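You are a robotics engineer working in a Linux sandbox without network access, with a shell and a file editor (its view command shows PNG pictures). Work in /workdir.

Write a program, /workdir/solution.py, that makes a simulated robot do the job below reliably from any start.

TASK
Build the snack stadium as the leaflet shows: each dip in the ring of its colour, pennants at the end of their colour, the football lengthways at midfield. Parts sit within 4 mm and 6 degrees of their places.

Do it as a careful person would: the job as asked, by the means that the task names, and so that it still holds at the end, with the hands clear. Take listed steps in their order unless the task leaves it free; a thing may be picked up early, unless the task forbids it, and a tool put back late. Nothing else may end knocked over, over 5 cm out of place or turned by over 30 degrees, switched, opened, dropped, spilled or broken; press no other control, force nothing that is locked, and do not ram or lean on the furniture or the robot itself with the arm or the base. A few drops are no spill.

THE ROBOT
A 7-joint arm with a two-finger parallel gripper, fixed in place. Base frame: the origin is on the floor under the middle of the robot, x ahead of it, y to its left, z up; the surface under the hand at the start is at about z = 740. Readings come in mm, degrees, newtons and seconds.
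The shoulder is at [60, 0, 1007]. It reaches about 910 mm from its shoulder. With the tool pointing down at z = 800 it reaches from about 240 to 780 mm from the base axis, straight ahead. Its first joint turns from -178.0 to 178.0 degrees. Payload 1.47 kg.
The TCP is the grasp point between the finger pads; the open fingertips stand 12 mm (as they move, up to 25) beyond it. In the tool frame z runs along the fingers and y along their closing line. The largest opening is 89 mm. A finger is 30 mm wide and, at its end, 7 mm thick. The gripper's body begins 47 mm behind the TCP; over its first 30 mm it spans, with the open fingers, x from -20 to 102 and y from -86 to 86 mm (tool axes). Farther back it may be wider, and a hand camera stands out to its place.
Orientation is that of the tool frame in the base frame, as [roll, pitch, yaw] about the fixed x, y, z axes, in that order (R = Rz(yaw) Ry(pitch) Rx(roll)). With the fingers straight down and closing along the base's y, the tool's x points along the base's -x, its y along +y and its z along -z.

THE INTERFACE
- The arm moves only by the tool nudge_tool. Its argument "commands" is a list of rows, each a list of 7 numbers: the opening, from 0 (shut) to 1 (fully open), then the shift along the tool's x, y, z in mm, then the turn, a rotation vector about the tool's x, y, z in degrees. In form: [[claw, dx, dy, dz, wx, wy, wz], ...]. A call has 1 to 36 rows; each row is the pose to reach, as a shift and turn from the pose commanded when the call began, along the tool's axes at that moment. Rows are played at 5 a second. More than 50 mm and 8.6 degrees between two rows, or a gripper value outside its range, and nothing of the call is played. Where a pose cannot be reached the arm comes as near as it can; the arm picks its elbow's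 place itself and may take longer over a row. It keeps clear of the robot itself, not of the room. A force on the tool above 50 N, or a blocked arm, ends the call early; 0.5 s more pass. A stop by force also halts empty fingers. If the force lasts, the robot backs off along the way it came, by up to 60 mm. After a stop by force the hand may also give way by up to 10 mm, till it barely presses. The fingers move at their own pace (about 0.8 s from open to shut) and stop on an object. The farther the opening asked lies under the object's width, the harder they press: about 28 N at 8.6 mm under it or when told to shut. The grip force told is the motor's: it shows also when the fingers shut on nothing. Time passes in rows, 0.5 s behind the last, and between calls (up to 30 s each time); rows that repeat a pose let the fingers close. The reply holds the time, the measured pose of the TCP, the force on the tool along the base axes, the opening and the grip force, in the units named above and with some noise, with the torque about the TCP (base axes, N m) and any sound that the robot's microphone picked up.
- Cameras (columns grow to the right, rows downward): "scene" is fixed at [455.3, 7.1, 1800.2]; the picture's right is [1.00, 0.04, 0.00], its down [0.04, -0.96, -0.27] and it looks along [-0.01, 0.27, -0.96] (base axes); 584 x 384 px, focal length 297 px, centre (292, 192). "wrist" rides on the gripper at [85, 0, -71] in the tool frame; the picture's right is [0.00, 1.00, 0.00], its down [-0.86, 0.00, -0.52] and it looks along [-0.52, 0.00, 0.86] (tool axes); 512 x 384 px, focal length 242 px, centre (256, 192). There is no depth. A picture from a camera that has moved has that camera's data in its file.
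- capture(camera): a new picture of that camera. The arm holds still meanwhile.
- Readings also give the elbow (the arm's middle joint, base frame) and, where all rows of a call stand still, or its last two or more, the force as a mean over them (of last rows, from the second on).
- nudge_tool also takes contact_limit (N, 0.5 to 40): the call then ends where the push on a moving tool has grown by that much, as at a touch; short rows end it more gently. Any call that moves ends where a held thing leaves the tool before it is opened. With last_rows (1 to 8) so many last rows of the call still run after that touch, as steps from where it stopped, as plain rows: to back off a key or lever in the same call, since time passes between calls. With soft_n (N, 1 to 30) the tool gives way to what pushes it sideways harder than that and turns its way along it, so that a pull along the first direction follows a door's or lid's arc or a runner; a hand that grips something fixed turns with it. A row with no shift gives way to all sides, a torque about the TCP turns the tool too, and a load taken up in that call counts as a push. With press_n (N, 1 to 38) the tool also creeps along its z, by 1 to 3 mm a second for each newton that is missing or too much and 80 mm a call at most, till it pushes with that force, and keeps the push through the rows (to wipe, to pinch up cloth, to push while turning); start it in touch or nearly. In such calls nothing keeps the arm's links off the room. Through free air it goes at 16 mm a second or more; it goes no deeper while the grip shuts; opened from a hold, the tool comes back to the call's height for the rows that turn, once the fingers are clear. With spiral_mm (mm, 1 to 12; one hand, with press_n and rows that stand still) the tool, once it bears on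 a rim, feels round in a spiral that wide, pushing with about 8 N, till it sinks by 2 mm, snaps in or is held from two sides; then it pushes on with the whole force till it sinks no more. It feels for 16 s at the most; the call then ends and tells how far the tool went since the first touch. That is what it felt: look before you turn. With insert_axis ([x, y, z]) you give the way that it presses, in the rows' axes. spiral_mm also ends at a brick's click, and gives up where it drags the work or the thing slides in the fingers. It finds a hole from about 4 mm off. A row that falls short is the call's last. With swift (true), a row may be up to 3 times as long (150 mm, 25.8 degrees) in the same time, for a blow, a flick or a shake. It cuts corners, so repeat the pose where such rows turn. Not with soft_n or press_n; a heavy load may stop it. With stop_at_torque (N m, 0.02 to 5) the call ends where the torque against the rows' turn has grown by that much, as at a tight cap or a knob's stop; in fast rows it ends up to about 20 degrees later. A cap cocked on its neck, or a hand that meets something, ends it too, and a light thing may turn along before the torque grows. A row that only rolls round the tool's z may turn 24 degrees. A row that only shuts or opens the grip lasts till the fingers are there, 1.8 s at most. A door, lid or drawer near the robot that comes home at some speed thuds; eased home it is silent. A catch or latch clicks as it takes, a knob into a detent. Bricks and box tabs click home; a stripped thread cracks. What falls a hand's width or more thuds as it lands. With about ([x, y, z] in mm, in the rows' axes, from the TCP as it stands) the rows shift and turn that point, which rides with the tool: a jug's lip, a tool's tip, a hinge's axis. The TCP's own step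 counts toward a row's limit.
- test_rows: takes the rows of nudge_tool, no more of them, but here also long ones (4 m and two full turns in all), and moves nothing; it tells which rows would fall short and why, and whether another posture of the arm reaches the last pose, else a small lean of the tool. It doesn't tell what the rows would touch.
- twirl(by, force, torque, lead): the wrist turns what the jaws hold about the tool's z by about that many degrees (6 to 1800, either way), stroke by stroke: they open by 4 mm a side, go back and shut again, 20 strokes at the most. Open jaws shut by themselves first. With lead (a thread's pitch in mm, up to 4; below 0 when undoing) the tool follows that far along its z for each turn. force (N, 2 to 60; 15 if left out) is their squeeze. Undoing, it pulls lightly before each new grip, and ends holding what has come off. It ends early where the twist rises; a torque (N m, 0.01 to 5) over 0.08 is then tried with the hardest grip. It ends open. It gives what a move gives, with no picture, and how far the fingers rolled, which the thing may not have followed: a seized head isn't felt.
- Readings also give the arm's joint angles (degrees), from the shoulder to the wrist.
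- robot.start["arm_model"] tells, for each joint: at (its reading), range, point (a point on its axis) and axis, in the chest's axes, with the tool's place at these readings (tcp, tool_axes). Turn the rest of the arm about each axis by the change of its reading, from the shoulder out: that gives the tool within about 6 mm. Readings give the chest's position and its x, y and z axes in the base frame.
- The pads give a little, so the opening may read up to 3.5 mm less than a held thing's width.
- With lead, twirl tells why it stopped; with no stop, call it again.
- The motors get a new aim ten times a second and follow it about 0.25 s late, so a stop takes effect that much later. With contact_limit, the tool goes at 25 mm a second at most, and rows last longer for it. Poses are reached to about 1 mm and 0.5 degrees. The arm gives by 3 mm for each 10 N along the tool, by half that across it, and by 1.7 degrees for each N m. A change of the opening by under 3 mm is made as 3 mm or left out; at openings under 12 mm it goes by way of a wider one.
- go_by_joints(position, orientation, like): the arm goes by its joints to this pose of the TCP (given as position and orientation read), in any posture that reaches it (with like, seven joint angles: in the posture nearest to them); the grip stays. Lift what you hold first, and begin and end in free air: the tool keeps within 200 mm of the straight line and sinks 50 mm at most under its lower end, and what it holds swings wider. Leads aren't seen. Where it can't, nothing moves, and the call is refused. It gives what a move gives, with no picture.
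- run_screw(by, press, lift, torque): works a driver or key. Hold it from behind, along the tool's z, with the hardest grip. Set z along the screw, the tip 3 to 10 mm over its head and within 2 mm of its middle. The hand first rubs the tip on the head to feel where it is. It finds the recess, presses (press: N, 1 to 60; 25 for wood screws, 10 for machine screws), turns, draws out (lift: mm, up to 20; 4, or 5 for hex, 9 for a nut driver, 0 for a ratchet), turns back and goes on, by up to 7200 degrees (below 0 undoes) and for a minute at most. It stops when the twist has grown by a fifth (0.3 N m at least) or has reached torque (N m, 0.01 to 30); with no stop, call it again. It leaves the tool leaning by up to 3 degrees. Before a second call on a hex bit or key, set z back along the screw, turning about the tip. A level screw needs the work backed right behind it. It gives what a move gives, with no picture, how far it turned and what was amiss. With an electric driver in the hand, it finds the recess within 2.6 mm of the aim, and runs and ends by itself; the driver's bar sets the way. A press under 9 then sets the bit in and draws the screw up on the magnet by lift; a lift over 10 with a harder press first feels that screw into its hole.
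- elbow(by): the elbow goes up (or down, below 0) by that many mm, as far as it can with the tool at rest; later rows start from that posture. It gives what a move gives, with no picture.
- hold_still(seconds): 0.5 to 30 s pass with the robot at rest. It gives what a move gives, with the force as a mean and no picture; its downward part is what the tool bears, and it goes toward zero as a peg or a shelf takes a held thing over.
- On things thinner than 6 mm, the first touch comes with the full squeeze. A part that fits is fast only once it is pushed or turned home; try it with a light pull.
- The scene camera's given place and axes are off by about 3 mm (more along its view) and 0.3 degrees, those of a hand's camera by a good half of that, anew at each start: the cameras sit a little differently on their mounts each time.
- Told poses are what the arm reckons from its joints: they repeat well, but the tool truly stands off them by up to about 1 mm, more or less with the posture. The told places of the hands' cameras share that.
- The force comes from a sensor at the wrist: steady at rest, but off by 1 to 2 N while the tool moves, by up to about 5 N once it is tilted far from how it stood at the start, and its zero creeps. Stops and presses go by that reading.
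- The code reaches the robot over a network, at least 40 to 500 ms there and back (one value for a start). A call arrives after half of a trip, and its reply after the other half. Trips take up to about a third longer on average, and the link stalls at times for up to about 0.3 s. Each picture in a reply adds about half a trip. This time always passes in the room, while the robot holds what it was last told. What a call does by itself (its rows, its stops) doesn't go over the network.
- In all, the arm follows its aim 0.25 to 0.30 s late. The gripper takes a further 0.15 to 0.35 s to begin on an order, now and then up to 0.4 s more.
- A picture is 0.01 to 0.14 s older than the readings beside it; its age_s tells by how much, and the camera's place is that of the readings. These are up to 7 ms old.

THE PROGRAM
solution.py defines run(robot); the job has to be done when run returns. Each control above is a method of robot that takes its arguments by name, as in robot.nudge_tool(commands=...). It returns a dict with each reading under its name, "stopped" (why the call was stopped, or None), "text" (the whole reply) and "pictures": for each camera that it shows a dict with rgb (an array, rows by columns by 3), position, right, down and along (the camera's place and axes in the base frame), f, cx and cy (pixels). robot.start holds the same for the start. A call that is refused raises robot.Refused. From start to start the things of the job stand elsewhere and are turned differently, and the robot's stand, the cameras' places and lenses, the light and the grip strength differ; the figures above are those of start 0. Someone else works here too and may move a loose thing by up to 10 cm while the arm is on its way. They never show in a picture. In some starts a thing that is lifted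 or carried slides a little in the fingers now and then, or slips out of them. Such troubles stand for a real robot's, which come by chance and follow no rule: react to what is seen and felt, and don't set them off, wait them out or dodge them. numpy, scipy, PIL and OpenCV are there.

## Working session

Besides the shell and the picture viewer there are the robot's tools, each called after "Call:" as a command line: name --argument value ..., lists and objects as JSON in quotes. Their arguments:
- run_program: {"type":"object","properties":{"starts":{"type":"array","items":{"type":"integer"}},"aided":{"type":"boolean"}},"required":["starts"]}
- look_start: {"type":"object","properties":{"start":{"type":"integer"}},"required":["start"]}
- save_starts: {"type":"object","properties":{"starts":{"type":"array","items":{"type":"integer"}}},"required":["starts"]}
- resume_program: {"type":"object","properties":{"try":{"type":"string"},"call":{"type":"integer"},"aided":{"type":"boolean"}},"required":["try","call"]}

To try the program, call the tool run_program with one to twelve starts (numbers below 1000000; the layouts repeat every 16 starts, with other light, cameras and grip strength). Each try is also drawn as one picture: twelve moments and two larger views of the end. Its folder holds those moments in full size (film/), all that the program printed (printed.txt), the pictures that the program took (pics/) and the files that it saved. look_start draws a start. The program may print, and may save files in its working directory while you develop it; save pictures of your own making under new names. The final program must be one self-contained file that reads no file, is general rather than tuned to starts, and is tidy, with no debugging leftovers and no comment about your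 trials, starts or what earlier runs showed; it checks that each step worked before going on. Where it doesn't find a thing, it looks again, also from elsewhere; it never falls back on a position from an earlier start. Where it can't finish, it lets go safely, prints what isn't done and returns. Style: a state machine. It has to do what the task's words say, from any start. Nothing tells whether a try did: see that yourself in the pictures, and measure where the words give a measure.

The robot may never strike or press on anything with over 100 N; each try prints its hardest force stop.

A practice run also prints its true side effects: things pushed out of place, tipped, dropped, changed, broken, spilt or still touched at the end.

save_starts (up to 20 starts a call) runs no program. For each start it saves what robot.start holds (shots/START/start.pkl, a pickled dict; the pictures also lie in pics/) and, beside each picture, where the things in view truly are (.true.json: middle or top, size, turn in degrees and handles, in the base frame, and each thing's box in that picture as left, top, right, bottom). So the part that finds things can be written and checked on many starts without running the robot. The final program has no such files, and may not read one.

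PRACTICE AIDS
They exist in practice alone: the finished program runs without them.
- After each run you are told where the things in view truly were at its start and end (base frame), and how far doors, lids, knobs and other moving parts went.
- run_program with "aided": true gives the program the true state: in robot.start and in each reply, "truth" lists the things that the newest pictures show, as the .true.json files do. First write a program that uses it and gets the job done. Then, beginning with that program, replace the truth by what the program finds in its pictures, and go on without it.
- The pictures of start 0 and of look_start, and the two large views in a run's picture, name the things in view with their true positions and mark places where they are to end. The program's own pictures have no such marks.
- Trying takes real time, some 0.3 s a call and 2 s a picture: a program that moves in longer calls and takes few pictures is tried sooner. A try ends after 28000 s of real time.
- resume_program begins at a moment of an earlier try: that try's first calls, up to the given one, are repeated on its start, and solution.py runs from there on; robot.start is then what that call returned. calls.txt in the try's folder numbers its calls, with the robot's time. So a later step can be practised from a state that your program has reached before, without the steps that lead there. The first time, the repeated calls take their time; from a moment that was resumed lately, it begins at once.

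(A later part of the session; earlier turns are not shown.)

```bash
cd /workdir && cat src/d_parts.py src/e_hunt.py src/e_world.py
```

```text
# ---------------------------------------------------------------- parts and their places

FLIP = turn("x", 180)
PADS = (0, 0, 12)


@dataclass(eq=False)
class Grip:
    tool: np.ndarray
    width: float
    cost: float
    makeshift: bool = False


@dataclass(eq=False)
class Pinch:
    """A spot of a part that may come between the pads, however it lies. Line has its y along the closing line."""
    line: np.ndarray
    width: float
    cost: float
    skew: float = 0             # how far along the line's z the two touched spots lie off it


def grips(width, heights, tilts, yaws=(0,), xs=(0,), cost=0.0):
    """Grips from above, the preferred values first. Tilt raises the camera's side about the closing line."""
    return [Grip(turn("z", yaw) @ shift(x, 0, height) @ FLIP @ about(PADS, turn("y", tilt)), width,
                 cost + 0.7 * i + 0.6 * j + 0.3 * k + 1.5 * n)
            for i, height in enumerate(heights) for j, tilt in enumerate(tilts)
            for k, x in enumerate(xs) for n, yaw in enumerate(yaws)]


def pinches(width, lines, zs, xs=(0,), ys=(0,), cost=0.0):
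    return [Pinch(shift(*point) @ line, width, cost + 0.3 * i) for line in lines for i, point in enumerate(lattice(xs, ys, zs))]


def wall_pinches():
    """By its faces, by its long edges, or across those edges at a slant."""
    slanted = [Pinch(shift(0, 0, WALL_HEIGHT / 2) @ turn("x", 90 + side * np.degrees(roll)), WALL_HEIGHT * np.cos(roll) + 6 * np.sin(roll),
                     6 * roll, WALL_HEIGHT / 2 * np.sin(roll) - 3 * np.cos(roll)) for roll in (0.3, 0.5) for side in (1, -1)]
    return pinches(6, [ACROSS_Y], (47, 11, 53, 5)) + pinches(WALL_HEIGHT, [ACROSS_Z], [WALL_HEIGHT / 2]) + slanted


@dataclass(eq=False)
class Kind:
    name: str
    shape: Shape
    period: int                 # it looks the same after this turn; 0 for a round thing
    cell: float = 2             # the grid on which it is searched
    faint: float = 1            # the share of the usual evidence that is enough to find it
    stands: float = 0           # height of its foot over the table as it is supplied
    grips: list = field(default_factory=list)
    pinches: list = field(default_factory=list)
    rests: tuple = ()           # ways to lay it on the table, each with the regrips still needed to stand it up
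    entry: float = 0            # how far over its seat it first meets what takes it
    squeeze: float = 12         # how far under its width the jaws are asked to shut
    press: float = 6            # the push that counts as a touch
    wobble: float = 0.3         # how freely it turns about the upright between the pads
    sag: float = 15             # room to leave under it on the way, in case it slides in the fingers
    tolerance: float = 3.5      # how far off its place it may seem and still be left

    @property
    def turns(self):
        return [turn("z", angle) for angle in range(0, 360, self.period or 15)]

    @property
    def twins(self):
        """Turns that leave its outline as it is, so that only its marks tell them apart."""
        if self is FOOTBALL:
            return [about((0, 0, FOOTBALL_AXIS), turn("x", angle)) for angle in range(0, 360, 6)]
        return [np.eye(4)] + [about(self.shape.middle[:3, 3], FLIP)] * bool(self.shape.marks)


TILTS = (0, 10, 20, 28, 35, 42, -10, -20)
ACROSS_X, ACROSS_Y, ACROSS_Z = turn("z", 90), np.eye(4), turn("x", 90)
UPRIGHT = ((0, np.eye(4)),)
ON_SIDE = ((1, turn("y", 90)), (1, turn("y", -90)))
ON_FACE = ((2, turn("x", 90)), (2, turn("x", -90)))

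BOARD = Kind("board", board_shape(), 360, cell=8)
LEAFLET = Kind("leaflet", leaflet_shape(), 100, cell=8, faint=0.7)          # it stands facing the robot, give or take 50 degrees
HOLDER = Kind("pennant holder", holder_shape(), 180, cell=3)
RACK_BAY = rack_bay_shape()
DIPS = {colour: Kind(colour + " dip", dip_shape(colour), 0, entry=6, squeeze=5, press=4, sag=0,
                     grips=grips(50, (35, 39), (0, 10, 20, 30, -10)), rests=UPRIGHT + ON_SIDE,
                     pinches=pinches(49, [ACROSS_Y], (27, 22)) + pinches(35.5, [ACROSS_Z], [18], cost=2)) for colour in RINGS}
GOAL = Kind("goal post", goal_shape(), 180, entry=12.4, rests=UPRIGHT + ON_SIDE,
            grips=grips(12, (72, 78), TILTS, yaws=(90,)) + grips(64, (80, 88), TILTS, cost=5),
            pinches=pinches(9, [ACROSS_Y, ACROSS_X], (36, 30, 42)) + pinches(28, [ACROSS_Y, ACROSS_X], [12], cost=1)
            + pinches(64, [ACROSS_Y], [65], xs=(3, -3), cost=1) + pinches(12, [ACROSS_X], [65], cost=1))
FOOTBALL = Kind("football", football_shape(), 180, entry=1, squeeze=5.4, press=3, wobble=2, sag=0, tolerance=2.3,
                grips=grips(43.4, (29, 32), (0, 10, 20, 30, -10)),
                rests=[(abs(roll) / 60, turn("x", roll)) for roll in (0, 60, -60, 120, -120)],
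                pinches=pinches(43.4, [turn("x", roll) for roll in range(0, 180, 10)], [FOOTBALL_AXIS]))
TOWER = Kind("tower", tower_shape(), 90, entry=30.3, grips=grips(36, (66, 73), TILTS), rests=UPRIGHT + ON_SIDE,
             pinches=pinches(36, [ACROSS_Y], (45, 30, 58, 17)) + pinches(75, [ACROSS_Z], [37.5], cost=2))
LONG_WALL = Kind("long wall", wall_shape(137.6), 180, cell=3, stands=8, entry=TOWER_HEIGHT, sag=24, rests=ON_FACE, pinches=wall_pinches(),
                 grips=grips(6, (54, 58, 62, 66), (22, 15, 30, 5, 42, -15, -25), xs=(20, 12)))
SHORT_WALL = Kind("short wall", wall_shape(97.6), 180, cell=3, stands=8, entry=TOWER_HEIGHT, sag=20, rests=ON_FACE, pinches=wall_pinches(),
                  grips=grips(6, (54, 58, 62, 65), (8, 15, 0, 25, 40, -15, -25), xs=(15, 20, 26))
                  + grips(6, (56, 62), (35, 25, 45), xs=(-30, -42), cost=7) + grips(6, (56, 62), (-15, -25), xs=(42,), cost=7))
SCOREBOARD = Kind("scoreboard", scoreboard_shape(), 180, entry=14, tolerance=2.3, grips=grips(22, (50, 56), TILTS),
                  rests=UPRIGHT + ON_SIDE + ON_FACE,
                  pinches=pinches(22, [ACROSS_Y], (36, 24), xs=(0, 20, -20)) + pinches(54, [ACROSS_Z], [27], xs=(0, 15, -15)))
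PENNANTS = {colour: Kind(colour + " pennant", pennant_shape(colour), 360, stands=6, entry=23, wobble=4,
                         grips=grips(12.2, (79, 85), TILTS, yaws=(0, 180)), rests=ON_FACE,
                         pinches=pinches(12, [turn("z", roll) for roll in range(0, 180, 6)], (50, 44, 38, 70, 25)))
            for colour in ("blue", "orange")}
WALLS = (LONG_WALL, SHORT_WALL)


@dataclass(eq=False)
class Slot:
    step: int
    kind: Kind
    seat: np.ndarray
    attempts: int = 0

    def __str__(self):
        return "the {} at ({:.0f}, {:.0f}) on the board".format(self.kind.name, *self.seat[:2, 3])


def leaflet_steps():
    """Every part's seat on the board, whose x runs from the blue end to the orange one, in the leaflet's order."""
    slots = [Slot(2, DIPS[colour], shift(x, y, DECK + 0.5)) for colour, (x, y) in RINGS.items()]
    slots += [Slot(3, GOAL, shift(x, y, DECK + 0.5)) for x, y in GOAL_PEGS]
    slots += [Slot(4, FOOTBALL, shift(0, 0, DECK + 0.5))]
    slots += [Slot(5, TOWER, shift(x, y, DECK)) for x, y in CORNERS]
    slots += [Slot(6, LONG_WALL, shift(0, y, DECK)) for y in (110, -110)]
    slots += [Slot(6, SHORT_WALL, flat(x, 0, DECK, 90)) for x in (150, -150)]
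    slots += [Slot(7, SCOREBOARD, shift(0, 110, DECK + WALL_HEIGHT - SCOREBOARD.entry))]
    for x, y in CORNERS:
        kind = PENNANTS["orange" if x > 0 else "blue"]
        slots.append(Slot(8, kind, flat(x, y, DECK + TOWER_HEIGHT - kind.entry, 0 if x > 0 else 180)))
    return slots
# ---------------------------------------------------------------- finding a part that has tumbled

VIEWPOINTS = unit(np.array([(np.sqrt(1 - z * z) * np.cos(2.4 * k), np.sqrt(1 - z * z) * np.sin(2.4 * k), z)
                            for k, z in enumerate(np.linspace(-0.995, 0.995, 200))], np.float32))
EDGE_POINTS, COAT_POINTS = 40, 24


@lru_cache(None)
def aspects(shape):
    """What shows of the thing from each of the viewpoints: edge points, the same moved along their edges, and coated spots."""
    random, points, coats = np.random.default_rng(0), [], []
    for direction in VIEWPOINTS:
        eye = shape.middle[:3, 3] + 330 * direction
        edges, along = shape.outline(eye)
        shown = np.flatnonzero(~hidden(edges, eye, [(shape, np.eye(4))], -0.2) & (abs(along @ direction) < 0.9))
        shown = shown[np.linspace(0, len(shown) - 1, EDGE_POINTS).astype(int)]
        around = unit(np.cross(direction, np.eye(3)))[:, None] * np.array([-1.5, 1.5])[:, None]
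        inner = np.all([hidden(shape.skin + side - 200 * direction, eye + 1e4 * direction, [(shape, np.eye(4))], 0) for side in around.reshape(-1, 3)], 0)
        front = ~hidden(shape.skin, eye, [(shape, np.eye(4))], -0.2)
        weights = front * (0.05 + inner)
        spots = shape.skin[random.choice(len(weights), COAT_POINTS, p=weights / weights.sum())]
        points.append(np.r_[edges[shown], edges[shown] + along[shown], spots])
        coats.append(np.searchsorted(list(shape.coats.values())[1:], spots[:, 2]))
    return np.pad(points, ((0, 0), (0, 0), (0, 1)), constant_values=1).transpose(0, 2, 1).astype(np.float32), np.array(coats)


class Hunt:
    """Rates many poses of one thing at once, by its edges and its coats in several pictures."""

    def __init__(self, shape, pictures, known, terrain):
        self.shape, self.pictures, self.terrain, self.layers = shape, pictures, terrain, []
        corners = shape.corners[ConvexHull(shape.corners).vertices]
        self.probes = np.r_[corners[::len(corners) // 25 + 1], shape.skin[::len(shape.skin) // 25 + 1]]
        for picture in pictures:
            free = picture.clear.copy()
            for other, at in known:
                for corners, _ in other.solids:
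                    if apply(inv(picture.camera) @ at, corners)[:, 2].min() > 20:
                        cv2.fillConvexPoly(free, cv2.convexHull(picture.project(apply(at, corners)).round().astype(np.int32)), 0)
            free = cv2.erode(free, np.ones((3, 3)))
            tensor = edge_tensor(picture.image)
            edges = tensor[..., :2] * (free / (cv2.GaussianBlur(tensor[..., 2], (0, 0), 1) + 150))[..., None]
            coats = [likeness(picture.tints, paint) * free for paint in shape.coats]
            self.layers.append(np.dstack([free, edges, *coats]).astype(np.float32))

    def focus(self, blur):
        self.maps = [cv2.GaussianBlur(layers, (0, 0), blur).reshape(-1, layers.shape[2]) for layers in self.layers]

    def rate(self, poses):
        points, coats = aspects(self.shape)
        poses, n = poses.astype(np.float32), EDGE_POINTS
        middles = (poses @ self.shape.middle[:, 3].astype(np.float32))[:, :3]
        edge, coat, seen = np.zeros((3, len(poses)), np.float32)
        for picture, maps in zip(self.pictures, self.maps):
            aspect = (((picture.eye.astype(np.float32) - middles)[:, None] @ poses[:, :3, :3])[:, 0] @ VIEWPOINTS.T).argmax(1)
            q = (picture.lens @ inv(picture.camera)[:3]).astype(np.float32) @ poses @ points[aspect]
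            u, v = (q[:, k] / np.maximum(q[:, 2], 1) for k in (0, 1))
            du, dv = u[:, n:2 * n] - u[:, :n], v[:, n:2 * n] - v[:, :n]
            height, width = picture.clear.shape
            cells = ((v + 0.5).clip(0, height - 1).astype(np.int32) * width + (u + 0.5).clip(0, width - 1).astype(np.int32)) * maps.shape[1]
            free, cosine, sine = (maps.take(cells[:, :n] + k) for k in range(3))
            edge += (((dv * dv - du * du) * cosine - 2 * du * dv * sine) / (du * du + dv * dv + 1e-6)).mean(1)
            coat += maps.take(cells[:, 2 * n:] + 3 + coats[aspect]).mean(1)
            seen += free.mean(1)
        return edge.clip(0) * (coat + 0.05 * seen) / (seen + 1) ** 2

    def scattered(self, random, count, point, spread):
        """Poses all round the point: lying on the table, or dropped in any turn onto what stands there."""
        rests, chances = self.shape.rests
        askew = random.random(count) < 0.45
        steps = np.zeros((count, 6))
        steps[:, :2], steps[:, 5] = point[:2] + random.normal(0, spread, (count, 2)), random.uniform(-180, 180, count)
        poses = twists(steps) @ rests[random.choice(len(rests), count, p=chances)]
        poses[askew] = poses[askew] @ twists(random.normal(0, 1, (askew.sum(), 6)) * (0, 0, 0, 30, 30, 30))
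        poses = poses @ inv(self.shape.middle)
        on_table, on_top = (-gaps.min(1) for gaps in self.clearances(poses))
        poses[:, 2, 3] += on_table + (on_top - on_table) * random.uniform(-0.7, 1.7, count).clip(0, 1)
        return poses

    def clearances(self, poses):
        """How high points of the thing are over the table, and over what stands on it."""
        points = self.probes @ poses[:, :3, :3].transpose(0, 2, 1) + poses[:, None, :3, 3]
        i, j = np.moveaxis(self.terrain.cells(points), -1, 0)
        return points[..., 2] - self.terrain.floor, points[..., 2] - self.terrain.maps[0][i, j] + 1

    def worth(self, poses):
        """The rating, less for poses that sink into the table or hang over everything."""
        over_table, over_all = (gaps.min(1) for gaps in self.clearances(poses))
        return self.rate(poses) / (1 + (over_table.clip(None, 0) / 4) ** 2 + (over_all.clip(0) / 12) ** 2)

    def candidates(self, point, spread, most=12):
        """Distinct likely poses near the point: the best of many random ones, each bettered by small random steps."""
        random, middle = np.random.default_rng(len(self.pictures)), self.shape.middle
        size = norm(apply(inv(middle), self.shape.corners), axis=1).max()
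        poses = np.concatenate([self.scattered(random, 10000, point, spread) for _ in range(5 + int(spread / 4))])
        for blur, count, stride, rounds in ((2.5, 4000, 4, 12), (1.8, 1200, 3, 25), (1.0, 300, 1.5, 40)):
            self.focus(blur)
            scores = np.concatenate([self.worth(part) for part in np.array_split(poses, len(poses) // 4000 + 1)])
            best = np.argsort(-scores)[:count]
            poses, scores = poses[best], scores[best]
            for _ in range(rounds):
                steps = random.normal(0, stride, (count, 6)) * (random.random((count, 6)) < 0.5) * np.repeat([1, 90 / size], 3)
                tried = poses @ middle @ twists(steps) @ inv(middle)
                tried_scores = self.worth(tried)
                better = tried_scores > scores
                poses[better], scores[better] = tried[better], tried_scores[better]
        chosen = []
        for at in poses[np.argsort(-scores)]:
            if len(chosen) < most and all(self.shape.unlike(at, other) > 4 for other in chosen):
                chosen.append(at)
        return chosen
# ---------------------------------------------------------------- what stands where

NOMINAL_TABLE = 740.0
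ON_TABLE = (4, 4, 0.6, 0.15, 0.15, 5)


class Thing:
    """One thing. Its pose is kept relative to the board once it stands on it, and is None while it is lost."""

    def __init__(self, kind):
        self.kind, self.shape = kind, kind.shape
        self.base = self.local = self.last_seen = self.slot = None
        self.unsure = False

    @property
    def at(self):
        return self.local if self.base is None or self.local is None else self.base.last_seen @ self.local

    @property
    def seen(self):
        return self.last_seen if self.at is None else self.at

    @property
    def centre(self):
        return self.seen[:3] @ self.shape.middle[:, 3]

    @property
    def tumbled(self):
        return self.at[2, 2] < np.cos(np.radians(9))

    def put(self, at, base=None, unsure=False):
        self.base, self.last_seen, self.unsure = base, at, unsure
        self.local = at if base is None else inv(base.last_seen) @ at

    def lose(self):
        self.last_seen = self.seen
        self.base = self.local = self.slot = None
        self.unsure = False


class Terrain:
    """The height of everything on the table, grown by each of three margins."""

    CELL, HALF, MARGINS = 2, 800, (2, 6, 14)

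    def __init__(self, bodies, middle, floor):
        self.corner, self.floor = middle[:2] - self.HALF, floor
        heights = np.zeros((2 * self.HALF // self.CELL,) * 2, np.float32)
        for shape, at in bodies:
            for corners, planes in shape.solids:
                cells = self.cells(apply(at, corners))
                grid = lattice(*(range(low, high + 1) for low, high in zip(cells.min(0), cells.max(0))))
                planes = planes @ inv(at)
                slack = 1.0 - (grid * self.CELL + self.corner) @ planes[:, :2].T - planes[:, 3]
                rising = planes[:, 2] > -1e-3
                top = (slack[:, rising] / planes[rising, 2].clip(1e-3)).min(1)
                foot = (slack[:, ~rising] / planes[~rising, 2]).max(1, initial=-1e9)
                keep = top > np.maximum(foot, floor)
                np.maximum.at(heights, tuple(grid[keep].astype(int).T), top[keep] - 1.0)
        self.maps = [np.maximum(cv2.dilate(heights, cv2.getStructuringElement(cv2.MORPH_ELLIPSE, (margin + 1,) * 2)) + margin, floor + 1)
                     for margin in self.MARGINS]

    def cells(self, points):
        return np.round((points[..., :2] - self.corner) / self.CELL).astype(int).clip(0, 2 * self.HALF // self.CELL - 1)

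    def rise(self, points):
        """How far the points would have to rise to keep each margin."""
        i, j = self.cells(points).T
        return [(heights[i, j] - points[:, 2]).max() for heights in self.maps]


class World:
    def __init__(self, slots, middle):
        self.middle, self.ground = middle, shift(*middle)
        self.board, self.rack, self.footprints = Thing(BOARD), [], []
        kinds = sorted((slot.kind for slot in slots), key=lambda kind: -np.ptp(kind.shape.corners, axis=0).max())
        self.things = [self.board, Thing(LEAFLET), Thing(HOLDER)] + [Thing(kind) for kind in kinds]

    @property
    def table(self):
        return self.ground[2, 3]

    def level(self, T, height=0.0):
        """The pose, set upright at this height over the table."""
        T = inv(self.ground) @ T
        return self.ground @ flat(T[0, 3], T[1, 3], height, bearing(T[:3, 0]))

    def standing(self, thing, at):
        """The nearest pose in which the thing stands upright on the table, on the board or as it is supplied."""
        return self.level(at, min((0, DECK, thing.kind.stands), key=lambda z: abs(self.table + z - at[2, 3])))

    def bodies(self, *without):
        return self.rack + [(thing.shape, thing.at) for thing in self.things if thing.at is not None and thing not in without]

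    def terrain(self, *without):
        ghosts = [(thing.shape, thing.last_seen) for thing in self.lost() if thing.last_seen is not None and thing not in without]
        return Terrain(self.bodies(*without) + ghosts, self.middle, self.table)

    def inland(self, points):
        """How far the points lie within the part of the table that is known to be there: that between the things found on it."""
        sides = ConvexHull(np.concatenate(self.footprints)[:, :2]).equations
        return -(points[..., :2] @ sides[:, :2].T + sides[:, 2]).max(-1)

    def free_spots(self, terrain, shoulder, most=6):
        """Roomy spots within easy reach, each with a cost."""
        grid = self.middle[:2] + lattice(span(-600, 600, 15), span(-600, 600, 15))
        grid = grid[self.inland(grid) > 25]
        empty = (terrain.maps[0] < self.table + 1.5).astype(np.uint8)
        room = terrain.CELL * cv2.distanceTransform(empty, cv2.DIST_L2, 5)[tuple(terrain.cells(grid).T)]
        costs = 0.06 * (100 - room).clip(0) + 0.015 * (abs(norm(grid - shoulder[:2], axis=1) - 470) - 70).clip(0)
        spots = []
        for i in np.argsort(costs):
            if len(spots) < most and all(norm(grid[i] - spot) > 70 for _, spot in spots):
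                spots.append((costs[i], grid[i]))
        return spots

    def lost(self):
        return [thing for thing in self.things if thing.at is None]

    def overlaps(self, shape, at):
        points = apply(at, shape.skin[::3])
        return any((other.depth(apply(inv(there), points)) > -2).mean() > 0.35 for other, there in self.bodies())

    def measure(self, thing, start, pictures, spread=ON_TABLE, reaches=(5, 3, 2, 1.5, 1.5), prior=None):
        """Fit the thing in the pictures; returns the fit and how well its paint matches there."""
        others = self.bodies(thing)
        found = fit(thing.shape, start, pictures, spread, others, reaches=reaches, prior=prior)
        if found.support < 0.75 and found.count >= 25 and 2 <= spread[0] <= 5:
            moves = start @ scatter(x=2 * spread[0], y=2 * spread[1], yaw=4 * bool(thing.kind.period)) @ inv(start)
            start = seek(thing.shape, start if prior is None else prior, pictures, moves, others)
            other = fit(thing.shape, start, pictures, spread, others, reaches=(2.5, 1.5, 1.5))
            found = other if other.support > found.support + 0.1 else found
        return found, paint_match(thing.shape, found.at, pictures, others)

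    def find(self, things, pictures, middle, half):
        """Search the pictures for these lost things, within a square around middle."""
        sweeps = {}
        for kind in dict.fromkeys(thing.kind for thing in things):
            wanted = [thing for thing in things if thing.kind is kind]
            sweep = sweeps.setdefault(kind.cell, Sweep(pictures, middle, half, kind.cell))
            rest = flat(0, 0, self.table + kind.stands, bearing(self.middle) - 90 - kind.period / 2)
            spread = ON_TABLE if kind.cell < 4 else (16, 16, 3, 0.6, 0.6, 20)
            ranked = []
            for score, start in sweep.candidates(kind.shape, rest, kind.period, 2 * len(wanted) + 4):
                if self.overlaps(kind.shape, start):
                    continue
                start = self.level(start, kind.stands)
                if kind in PENNANTS.values():
                    start = max((start @ turn("z", yaw) for yaw in range(0, 360, 10)),
                                key=lambda T: paint_match(kind.shape, T, pictures))
                found, paint = self.measure(wanted[0], start, pictures, spread, (kind.cell + 2, 4, 3, 2, 1.5))
                if found.support > 0.42 * kind.faint and found.support * paint > 0.19 * kind.faint:
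                    ranked.append((score * found.support * paint, found.at))
            for _, at in sorted(ranked, key=lambda entry: -entry[0]):
                if wanted and not self.overlaps(kind.shape, at):
                    wanted.pop().put(self.level(at, kind.stands))
                    self.footprints.append(apply(at, kind.shape.corners[kind.shape.corners[:, 2] < 3] if kind not in WALLS else [(0, 0, 0)]))
                    if kind in WALLS and len(self.rack) < 4:
                        self.rack.append((RACK_BAY, self.level(at)))

    def hunt(self, thing, pictures, point, spread, guess=None):
        """The thing's pose around the point, however it lies, or None. A guess settles what the marks leave open."""
        shape, others = thing.shape, self.bodies(thing)
        known = [(other.shape, other.at) for other in self.things
                 if other.at is not None and other is not thing and other.kind not in (BOARD, HOLDER)]
        hunt = Hunt(shape, pictures, known, self.terrain(thing))

        def best_of(starts):
            fits = [fit(shape, start, pictures, (4, 4, 4, 5, 5, 5), others, start @ shape.middle, (3, 2, 1.5, 1.5)) for start in starts]
            worths = hunt.worth(np.array([found.at for found in fits]))
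            return max(zip(fits, worths), key=lambda pair: pair[0].support ** 3 * pair[1] * min(pair[0].count, 300))

        found, _ = best_of(hunt.candidates(point, spread) + ([] if guess is None else [guess]))
        lengthways = np.eye(3)[np.ptp(shape.corners, axis=0).argmax()]
        found, worth = best_of([found.at @ shift(*mm * lengthways) for mm in (-8, -4, 0, 4, 8)])
        if found.support < 0.5 or found.count < 60 or worth < 0.07 or self.inland(found.at[:3, 3]) < -250:
            return None
        at = max((found.at @ twin for twin in thing.kind.twins),
                 key=lambda at: mark_match(shape, at, pictures, others) + (0 if guess is None else 0.05 * at[:3, 2] @ guess[:3, 2]))
        if thing.kind in WALLS and mark_match(shape, at, pictures, others) < 0.08:
            return None
        standing, over_table = self.standing(thing, at), apply(inv(self.ground) @ at, shape.corners)[:, 2].min()
        return standing if max(gap(standing, at)) < 4 else raised(at, -over_table * (over_table < 2))

    def anchor(self, picture):
        """Correct the picture's camera pose by where the board shows in it."""
        found, _ = self.measure(self.board, self.board.at, [picture], (2, 2, 0.3, 0.1, 0.1, 0.5))
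        if found.support > 0.5:
            picture.camera = self.board.at @ inv(found.at) @ picture.camera

    def unmoved(self, thing, pictures):
        """Whether the pictures fail to show that the thing has left its place."""
        found = fit(thing.shape, thing.at, pictures, (1.5, 1.5, 1, 0.3, 0.3, 1.5), self.bodies(thing), reaches=(2.5, 1.5))
        return found.count < 25 or found.support > 0.45

    def confirm(self, thing, pictures):
        """Refresh where the thing stands. False where the pictures show that it is gone, None where they can't tell."""
        standing = self.standing(thing, thing.at)
        if thing.base is not None:
            found, paint = self.measure(thing, thing.at, pictures, (0.6, 0.6, 0.3, 0.2, 0.2, 1.5), (2.5, 1.5, 1.5))
        elif max(gap(standing, thing.at)) < 4 or not thing.kind.grips:
            found, paint = self.measure(thing, thing.at, pictures, prior=standing)
        else:
            found, paint = fit(thing.shape, thing.at, pictures, (1, 1, 0.3, 0.5, 0.5, 1), self.bodies(thing), shift(*thing.centre)), 1
        if found.count < 25:
            return None
        if found.support < 0.4:
            return False if found.support < 0.25 or paint < 0.3 else None
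        thing.put(found.at, thing.base)
        return True
```

```bash
cd /workdir && cat src/f_arm.py src/g_plan.py
```

```text
# ---------------------------------------------------------------- the arm

FULL_OPENING = 89.0
WRIST_BEHIND, WRIST_ASIDE, ARM_LENGTH = 247.0, 76.0, 648.0


class Interrupted(Exception):
    """A move ended before its goal."""


def eased(curve, mm, degrees):
    """Poses along curve(0..1) that start and end gently and lie no farther apart than this."""
    probes = [curve(s) for s in np.linspace(0, 1, 17)]
    steps = np.array([gap(a, b) for a, b in zip(probes, probes[1:])]) / (mm, degrees)
    way = np.r_[0, np.cumsum(steps.max(1) + 1e-6)]
    t = np.linspace(0, 1, int(np.ceil(1.5 * way[-1])) + 1)[1:]
    return [curve(s) for s in np.interp(way[-1] * (t - np.sin(2 * np.pi * t) / (4 * np.pi)), way, np.linspace(0, 1, 17))]


def straight(start, goal, mm=30, degrees=6):
    step = untwist(inv(start) @ goal)
    return eased(lambda s: start @ twist(s * step), mm, degrees)


def spaced(start, poses):
    """The poses, with more between those that lie too far apart for a row."""
    result = []
    for a, b in zip([start] + poses, poses):
        step = untwist(inv(a) @ b)
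        count = int(max(norm(step[:3]) / 47, norm(step[3:]) / 7.7)) + 1
        result += [a @ twist(step * (k + 1) / count) for k in range(count)]
    return result


class Arm:
    def __init__(self, robot):
        self.robot = robot
        self.read(robot.start)
        self.aim, self.claw, self.idle = self.at, self.opening, self.force
        self.shoulder = robot.start["chest position"] + np.array(robot.start["arm_model"]["point"][1]) @ np.array(robot.start["chest axes"])
        self.told_mount = inv(self.at) @ told_camera(robot.start["pictures"]["wrist"])
        self.mount = np.eye(4)

    def read(self, reply):
        self.at = pose(reply["position"], Rotation.from_euler("xyz", reply["orientation"], degrees=True).as_matrix())
        self.opening, self.stopped, self.joints = reply["opening"], reply["stopped"], reply["joint angles"]
        self.force, self.torque = np.array(reply["ft_force"]), np.array(reply["ft_torque"])

    def rows(self, poses):
        """The poses as rows from the aim; their rotation vectors run on smoothly past a half turn."""
        steps = [np.zeros(6)]
        for T in poses:
            step = untwist(inv(self.aim) @ T)
            other = np.r_[step[:3], step[3:] - 360 * unit(step[3:])]
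            steps.append(min(step, other, key=lambda option: norm(option - steps[-1])))
        return [[float(np.clip(self.claw / FULL_OPENING, 0, 1)), *step.tolist()] for step in steps[1:]]

    def play(self, poses, touch=None):
        """Run through the poses. Returns whether a push of touch newtons ended the move."""
        limits, poses = {} if touch is None else {"contact_limit": touch}, spaced(self.aim, poses)
        while poses:
            count = next((i for i, T in enumerate(poses[:36]) if i and gap(self.aim, T)[1] > 165), 36)
            part, poses = poses[:count], poses[count:]
            self.read(self.robot.nudge_tool(commands=self.rows(part), **limits))
            if touch and "as much as was asked" in (self.stopped or ""):
                way = [a @ twist(s * untwist(inv(a) @ b)) for a, b in zip([self.aim] + part, part) for s in np.linspace(0, 1, 16)]
                self.aim = min(way, key=lambda T: np.hypot(*gap(T, self.at)))
                return True
            distance, angle = gap(self.at, part[-1])
            if self.stopped or distance > 8 or angle > 3:
                self.aim = self.at
                raise Interrupted(self.stopped or "the arm fell short")
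            self.aim = part[-1]
        return False

    def press(self, newtons, seconds):
        """Creep straight down till the push is this strong, and give way to what pushes sideways."""
        rows = self.rows([self.aim] * int(min(5 * seconds, 36)))
        self.read(self.robot.nudge_tool(commands=rows, press_n=max(1.0, float(newtons + self.idle[2])), insert_axis=(-self.aim[2, :3]).tolist(),
                                        soft_n=1 + min(float(norm(self.idle[:2])), 5)))
        self.aim = self.at

    def settle(self, poses):
        """Run through the poses in free air and come to rest; the reading then trims the reckoned aim."""
        self.play(poses + poses[-1:] * 3)
        error, self.idle = untwist(inv(self.aim) @ self.at), self.force
        self.aim = self.aim @ twist(error * (1.0 if norm(error[:3]) > 1.5 else 0.4))

    def rest(self):
        self.play([self.aim] * 3)

    def set_jaws(self, opening):
        self.claw = opening
        self.play([self.aim] * 4)

    @property
    def wound(self):
        """Whether upper arm or forearm have rolled far over, or the wrist has bent the other way."""
        return abs(self.joints[2]) > 60 or abs(self.joints[4]) > 90 or self.joints[5] < 0

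    def straighten(self, goal):
        """Go by the joints to the goal, into the plain posture."""
        angles = Rotation.from_matrix(goal[:3, :3]).as_euler("xyz", degrees=True)
        like = [float(self.polar(goal)[0]), -15, 0, 115, 0, 80, 0]
        self.read(self.robot.go_by_joints(position=goal[:3, 3].tolist(), orientation=angles.tolist(), like=like))
        self.aim = self.at

    def look(self):
        """A wrist picture, placed by the hand's own reading so that what is seen and what is done agree."""
        shot = self.robot.capture(camera="wrist")["pictures"]["wrist"]
        tool = pose(self.at[:3, 3], (told_camera(shot) @ inv(self.told_mount))[:3, :3])
        return Picture(shot, tool @ self.told_mount @ self.mount, tool, self.opening)

    def polar(self, T):
        """Azimuth, radius and height about the shoulder, spin from the outward direction, and the hand's lean."""
        hand, offset = T @ FLIP, T[:3, 3] - self.shoulder
        lean = swing(hand[2, :3], UP)
        spin = wrap(bearing((hand @ inv(lean))[:3, 0]) - bearing(offset))
        return np.r_[bearing(offset), norm(offset[:2]), T[2, 3], spin, untwist(lean)[3:5]]

    def unpolar(self, q):
        return flat(*self.shoulder[:2], q[2], q[0]) @ flat(q[1], 0, 0, q[3]) @ twist(np.r_[0, 0, 0, q[4:], 0]) @ FLIP

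    def slack(self, T):
        """How much reach is to spare at this pose."""
        d = apply(inv(T), self.shoulder) + (0, 0, WRIST_BEHIND)
        return ARM_LENGTH - np.hypot(d[2], norm(d[:2]) - WRIST_ASIDE)

    def wrist_room(self, T):
        """How much room is to spare between the wrist and the robot's own column."""
        return (apply(T, (0, 0, -WRIST_BEHIND)) - self.shoulder)[:2] @ unit((T[:3, 3] - self.shoulder)[:2]) - 150

    def route(self, start, goal, terrain, points, lowest, margin=8, pace=42):
        """Up, round the shoulder and down, so that the points (tool frame) pass over everything."""
        a, b = self.polar(start), self.polar(goal)
        s = np.linspace(0, 1, 41)
        needs = []
        for q in a + np.outer(s, b - a):
            placed = apply(self.unpolar(q), points)
            needs.append(q[2] + max(0, terrain.rise(placed)[-1] + margin, lowest - placed[:, 2].min()))
        needs = np.maximum(needs, np.maximum(np.r_[needs[1:], 0], np.r_[0, needs[:-1]]))
        heights = np.minimum(np.maximum.accumulate(needs), np.maximum.accumulate(needs[::-1])[::-1])
        heights = (heights - abs(s - s[:, None]) * max(gap(start, goal)[0], 100)).max(1)

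        def over(t):
            q = a + t * (b - a)
            q[2] = np.interp(t, s, heights)
            return self.unpolar(q)

        return straight(start, over(0), 0.7 * pace) + eased(over, pace, 7.5) + straight(over(1), goal, 0.7 * pace)

    def reaches(self, poses):
        """Whether the robot says that it can follow these poses."""
        chosen = [poses[round(i)] for i in np.linspace(0, len(poses) - 1, min(36, len(poses)))]
        try:
            return not self.robot.test_rows(commands=self.rows(chosen)).get("would fall short")
        except self.robot.Refused:
            return False
# ---------------------------------------------------------------- choosing a grip

FACINGS = [turn("y", angle) @ turn("z", spin) for angle in range(0, 360, 15) for spin in (0, 180)]
WALL_LEAN = 7.0


@dataclass
class Stance:
    """How the hand stands to a thing: which of the thing's like sides it faces, its lean, and its opening."""
    cost: float
    turned: np.ndarray
    lean: np.ndarray
    opening: float
    back: float = 0             # how far the open hand has to draw back along its fingers before it can rise


@dataclass
class Plan:
    cost: float
    thing: Thing
    slot: Slot
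    grip: Grip
    pick: Stance
    place: Stance
    rest: np.ndarray = None     # where the part is to be put down, if not in its seat


def crowding(terrain, tool, grip, opening):
    """The cost of having the hand here, both open and shut; infinite where it would touch something."""
    rise = np.max([terrain.rise(apply(tool, hand_shape(round(w)).skin)) for w in (opening, grip.width)], 0)
    return np.inf if rise[0] > 0 else 4.0 * (rise[1] > 0) + 1.0 * (rise[2] > 0)


def slant(tool):
    """The cost of holding the hand this far from upright."""
    degrees = np.degrees(np.arccos(np.clip(-tool[2, 2], -1, 1)))
    return 0.004 * max(0, degrees - 35) ** 2 if degrees < 87 else np.inf


def stances(arm, terrain, at, turns, grip, leans=(0,)):
    """The two best ways to have this grip on a thing at this pose, which may be turned in any of these ways."""
    options = []
    for turned in turns:
        for angle in leans if slant(at @ turned @ grip.tool) < np.inf else ():
            lean = about(PADS, turn("x", angle))
            tool = at @ turned @ grip.tool @ lean
            slack = min(arm.slack(tool), arm.slack(shift(0, 0, 130) @ tool))
            if slack < 8:
                continue
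            _, radius, _, spin, *_ = arm.polar(tool)
            if abs(spin) < 170 and arm.wrist_room(tool) > -40:
                cost = slant(tool) + 0.6 * abs(angle) + 0.08 * max(0, 35 - slack) + 0.05 * max(0, -arm.wrist_room(tool))
                cost += 0.004 * abs(spin) + 0.08 * max(0, abs(spin) - np.interp(radius, [200, 320], [40, 125]))
                openings = [min(grip.width + room + 0.6 * abs(angle), FULL_OPENING) for room in (20, 14, 9)]
                options.append(min((Stance(cost + 0.8 * i + crowding(terrain, tool, grip, opening), turned, lean, opening)
                                    for i, opening in enumerate(openings)), key=lambda stance: stance.cost))
            break
    return sorted((stance for stance in options if stance.cost < np.inf), key=lambda stance: stance.cost)[:2]


def grazes(shape, held, opening, margin):
    """Whether the hand comes this near to a part that stands so in the tool frame."""
    return hand_shape(round(opening)).depth(apply(held, shape.skin)).max() > -margin


def drawn_back(terrain, shape, at, tool, opening):
    """How far the open hand has to draw back along its fingers before it can rise clear of the part; None if it can't."""
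    for back in range(0, 90, 8):
        T = tool @ shift(0, 0, -back)
        if grazes(shape, inv(T) @ at, opening, 1) or terrain.rise(apply(T, hand_shape(round(opening)).skin))[0] > 0:
            return None
        if not any(grazes(shape, inv(raised(T, mm)) @ at, opening, 3) for mm in range(8, 200, 6)):
            return back
    return None


def plans(arm, world, thing, slots):
    """Ways to take the thing to one of the slots with one of its own grips."""
    terrain, kind = world.terrain(thing), thing.kind
    for grip in kind.grips:
        picks = stances(arm, terrain, thing.at, kind.turns, grip, (0, 4, -4, 8, -8, 12, -12, 16, -16))
        for slot in slots if picks else ():
            for pick, place in product(picks, stances(arm, terrain, world.board.at @ slot.seat, kind.turns, grip)):
                yield Plan(grip.cost + pick.cost + place.cost + 3 * slot.attempts, thing, slot, grip, pick, place)


def makeshift_grips(terrain, thing):
    """Every pinch from every side, with as much of the pads on the part as the fingertips' room allows."""
    for turned, pinch in product(thing.kind.turns, thing.kind.pinches):
        at, tip = thing.at @ turned, fingertip(pinch.width)
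        slope, tips = abs((at @ pinch.line)[2, 1]), lattice([-15, 15], np.outer((1, -1), pinch.width / 2 + np.array([0, 7])).ravel(), [tip])
        for facing in FACINGS if slope < 0.65 else ():
            rising, skew = (at @ pinch.line @ facing)[2, :3], pinch.skew * facing[2, :3] * np.sign(facing[2, 2])
            for share in (0, 0.4, 0.65, 0.8, 0.9) if rising[2] < -0.25 else ():
                tool = pinch.line @ facing @ shift(*skew) @ shift(15 * share * np.clip(4 * rising[0], -1, 1), 0, 11 * (1 - share) - tip)
                if terrain.rise(apply(at @ tool, tips))[0] <= 0:
                    yield turned, Grip(tool, pinch.width, pinch.cost + 10 * slope + 4 * share, True)


def leaning_places(arm, world, terrain, kind, slots):
    """A wall can be stood on end against a tower, where one of its own grips gets at it."""
    onward = sorted(((grip.cost + place.cost, grip) for grip, slot in product(kind.grips, slots)
                     for place in stances(arm, terrain, world.board.at @ slot.seat, kind.turns, grip)[:1]), key=lambda pair: pair[0])
    foot = shift(26 + (DECK + TOWER_HEIGHT) * np.tan(np.radians(WALL_LEAN)), 0, 0.4) @ turn("y", -WALL_LEAN)
    for (_, on_end), yaw in product(ON_SIDE, (90, -90)):
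        stood, places = foot @ flat(0, 0, kind.shape.corners[:, 0].max(), yaw) @ on_end @ inv(kind.shape.middle), []
        for (x, y), side, aside in product(CORNERS, range(0, 360, 90), (0, 15)):
            on_board = apply(turn("z", side), (1, 0, 0))[:2] @ (x, y) < 0
            at = world.board.at @ flat(x, y, DECK * on_board, side) @ stood @ shift(0, 0, aside)
            if world.inland(apply(at, kind.shape.corners)).min() > 0 and terrain.rise(apply(raised(at, 2), kind.shape.skin))[0] <= 0:
                costs = (cost + pick.cost for cost, grip in onward for pick in stances(arm, terrain, at, kind.turns, grip))
                places += [(0.5 * cost, at, None) for cost in islice(costs, 1)]
        yield 0, places


def resting_places(arm, world, terrain, kind, slots):
    """Groups of (cost, pose, slot) in which a part may be put down; each comes with the regrips that it leaves to do."""
    if kind in WALLS:
        yield from leaning_places(arm, world, terrain, kind, slots)
    if kind in PENNANTS.values():
        yield 0, [(3.0 * bool(yaw), world.board.at @ slot.seat @ turn("z", yaw), slot) for slot in slots for yaw in range(0, 360, 20)]
    spots = world.free_spots(terrain, arm.shoulder)
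    for regrips, lying in kind.rests:
        lying = lying @ inv(kind.shape.middle)
        poses = [(cost, world.level(flat(*spot, 0, yaw), -apply(lying, kind.shape.corners)[:, 2].min()) @ lying)
                 for cost, spot in spots for yaw in range(0, 360, 30)]
        yield regrips, [(cost + 4 * max(0, at[:2, 2] @ unit(at[:2, 3] - arm.shoulder[:2])), at, None) for cost, at in poses]


def rightings(arm, world, thing, slots):
    """Ways to take a part that lies anyhow, and to put it down so that it is nearer to standing; the likeliest come first."""
    terrain, kind = world.terrain(thing), thing.kind
    groups = [(regrips, [place for place in places if terrain.rise(apply(raised(place[1], 2), kind.shape.skin))[0] <= 0 or place[2]])
              for regrips, places in resting_places(arm, world, terrain, kind, slots)]
    options = [(8 + 12 * regrips + grip.cost + 5 * abs((places[0][1] @ grip.tool)[2, 1]), turned, grip, places)
               for turned, grip in makeshift_grips(terrain, thing) for regrips, places in groups if places]
    options = [(cost + slant(thing.at @ turned @ grip.tool) + slant(places[0][1] @ grip.tool), cost, turned, grip, places)
               for cost, turned, grip, places in options]
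    for guess, cost, turned, grip, places in sorted(options, key=lambda option: option[0]):
        lowest = apply(places[0][1] @ grip.tool, hand_shape(round(grip.width)).corners)[:, 2].min()
        picks = stances(arm, terrain, thing.at, [turned], grip) if guess < np.inf and lowest > world.table + 1 else []
        from_camera = norm(apply(inv(grip.tool), kind.shape.skin) - arm.told_mount[:3, 3], axis=1).min()
        if picks and from_camera > 22 and not grazes(kind.shape, inv(grip.tool), grip.width + 4, 0.5):
            found = []
            for extra, at, slot in places:
                seat = at if slot is None else world.board.at @ slot.seat
                found += [Plan(cost + picks[0].cost + extra + place.cost, thing, slot or slots[0], grip, picks[0], place, None if slot else at)
                          for place in stances(arm, terrain, seat, [inv(seat) @ at], grip)]
            yield from sorted(found, key=lambda plan: plan.cost)[:3]
```

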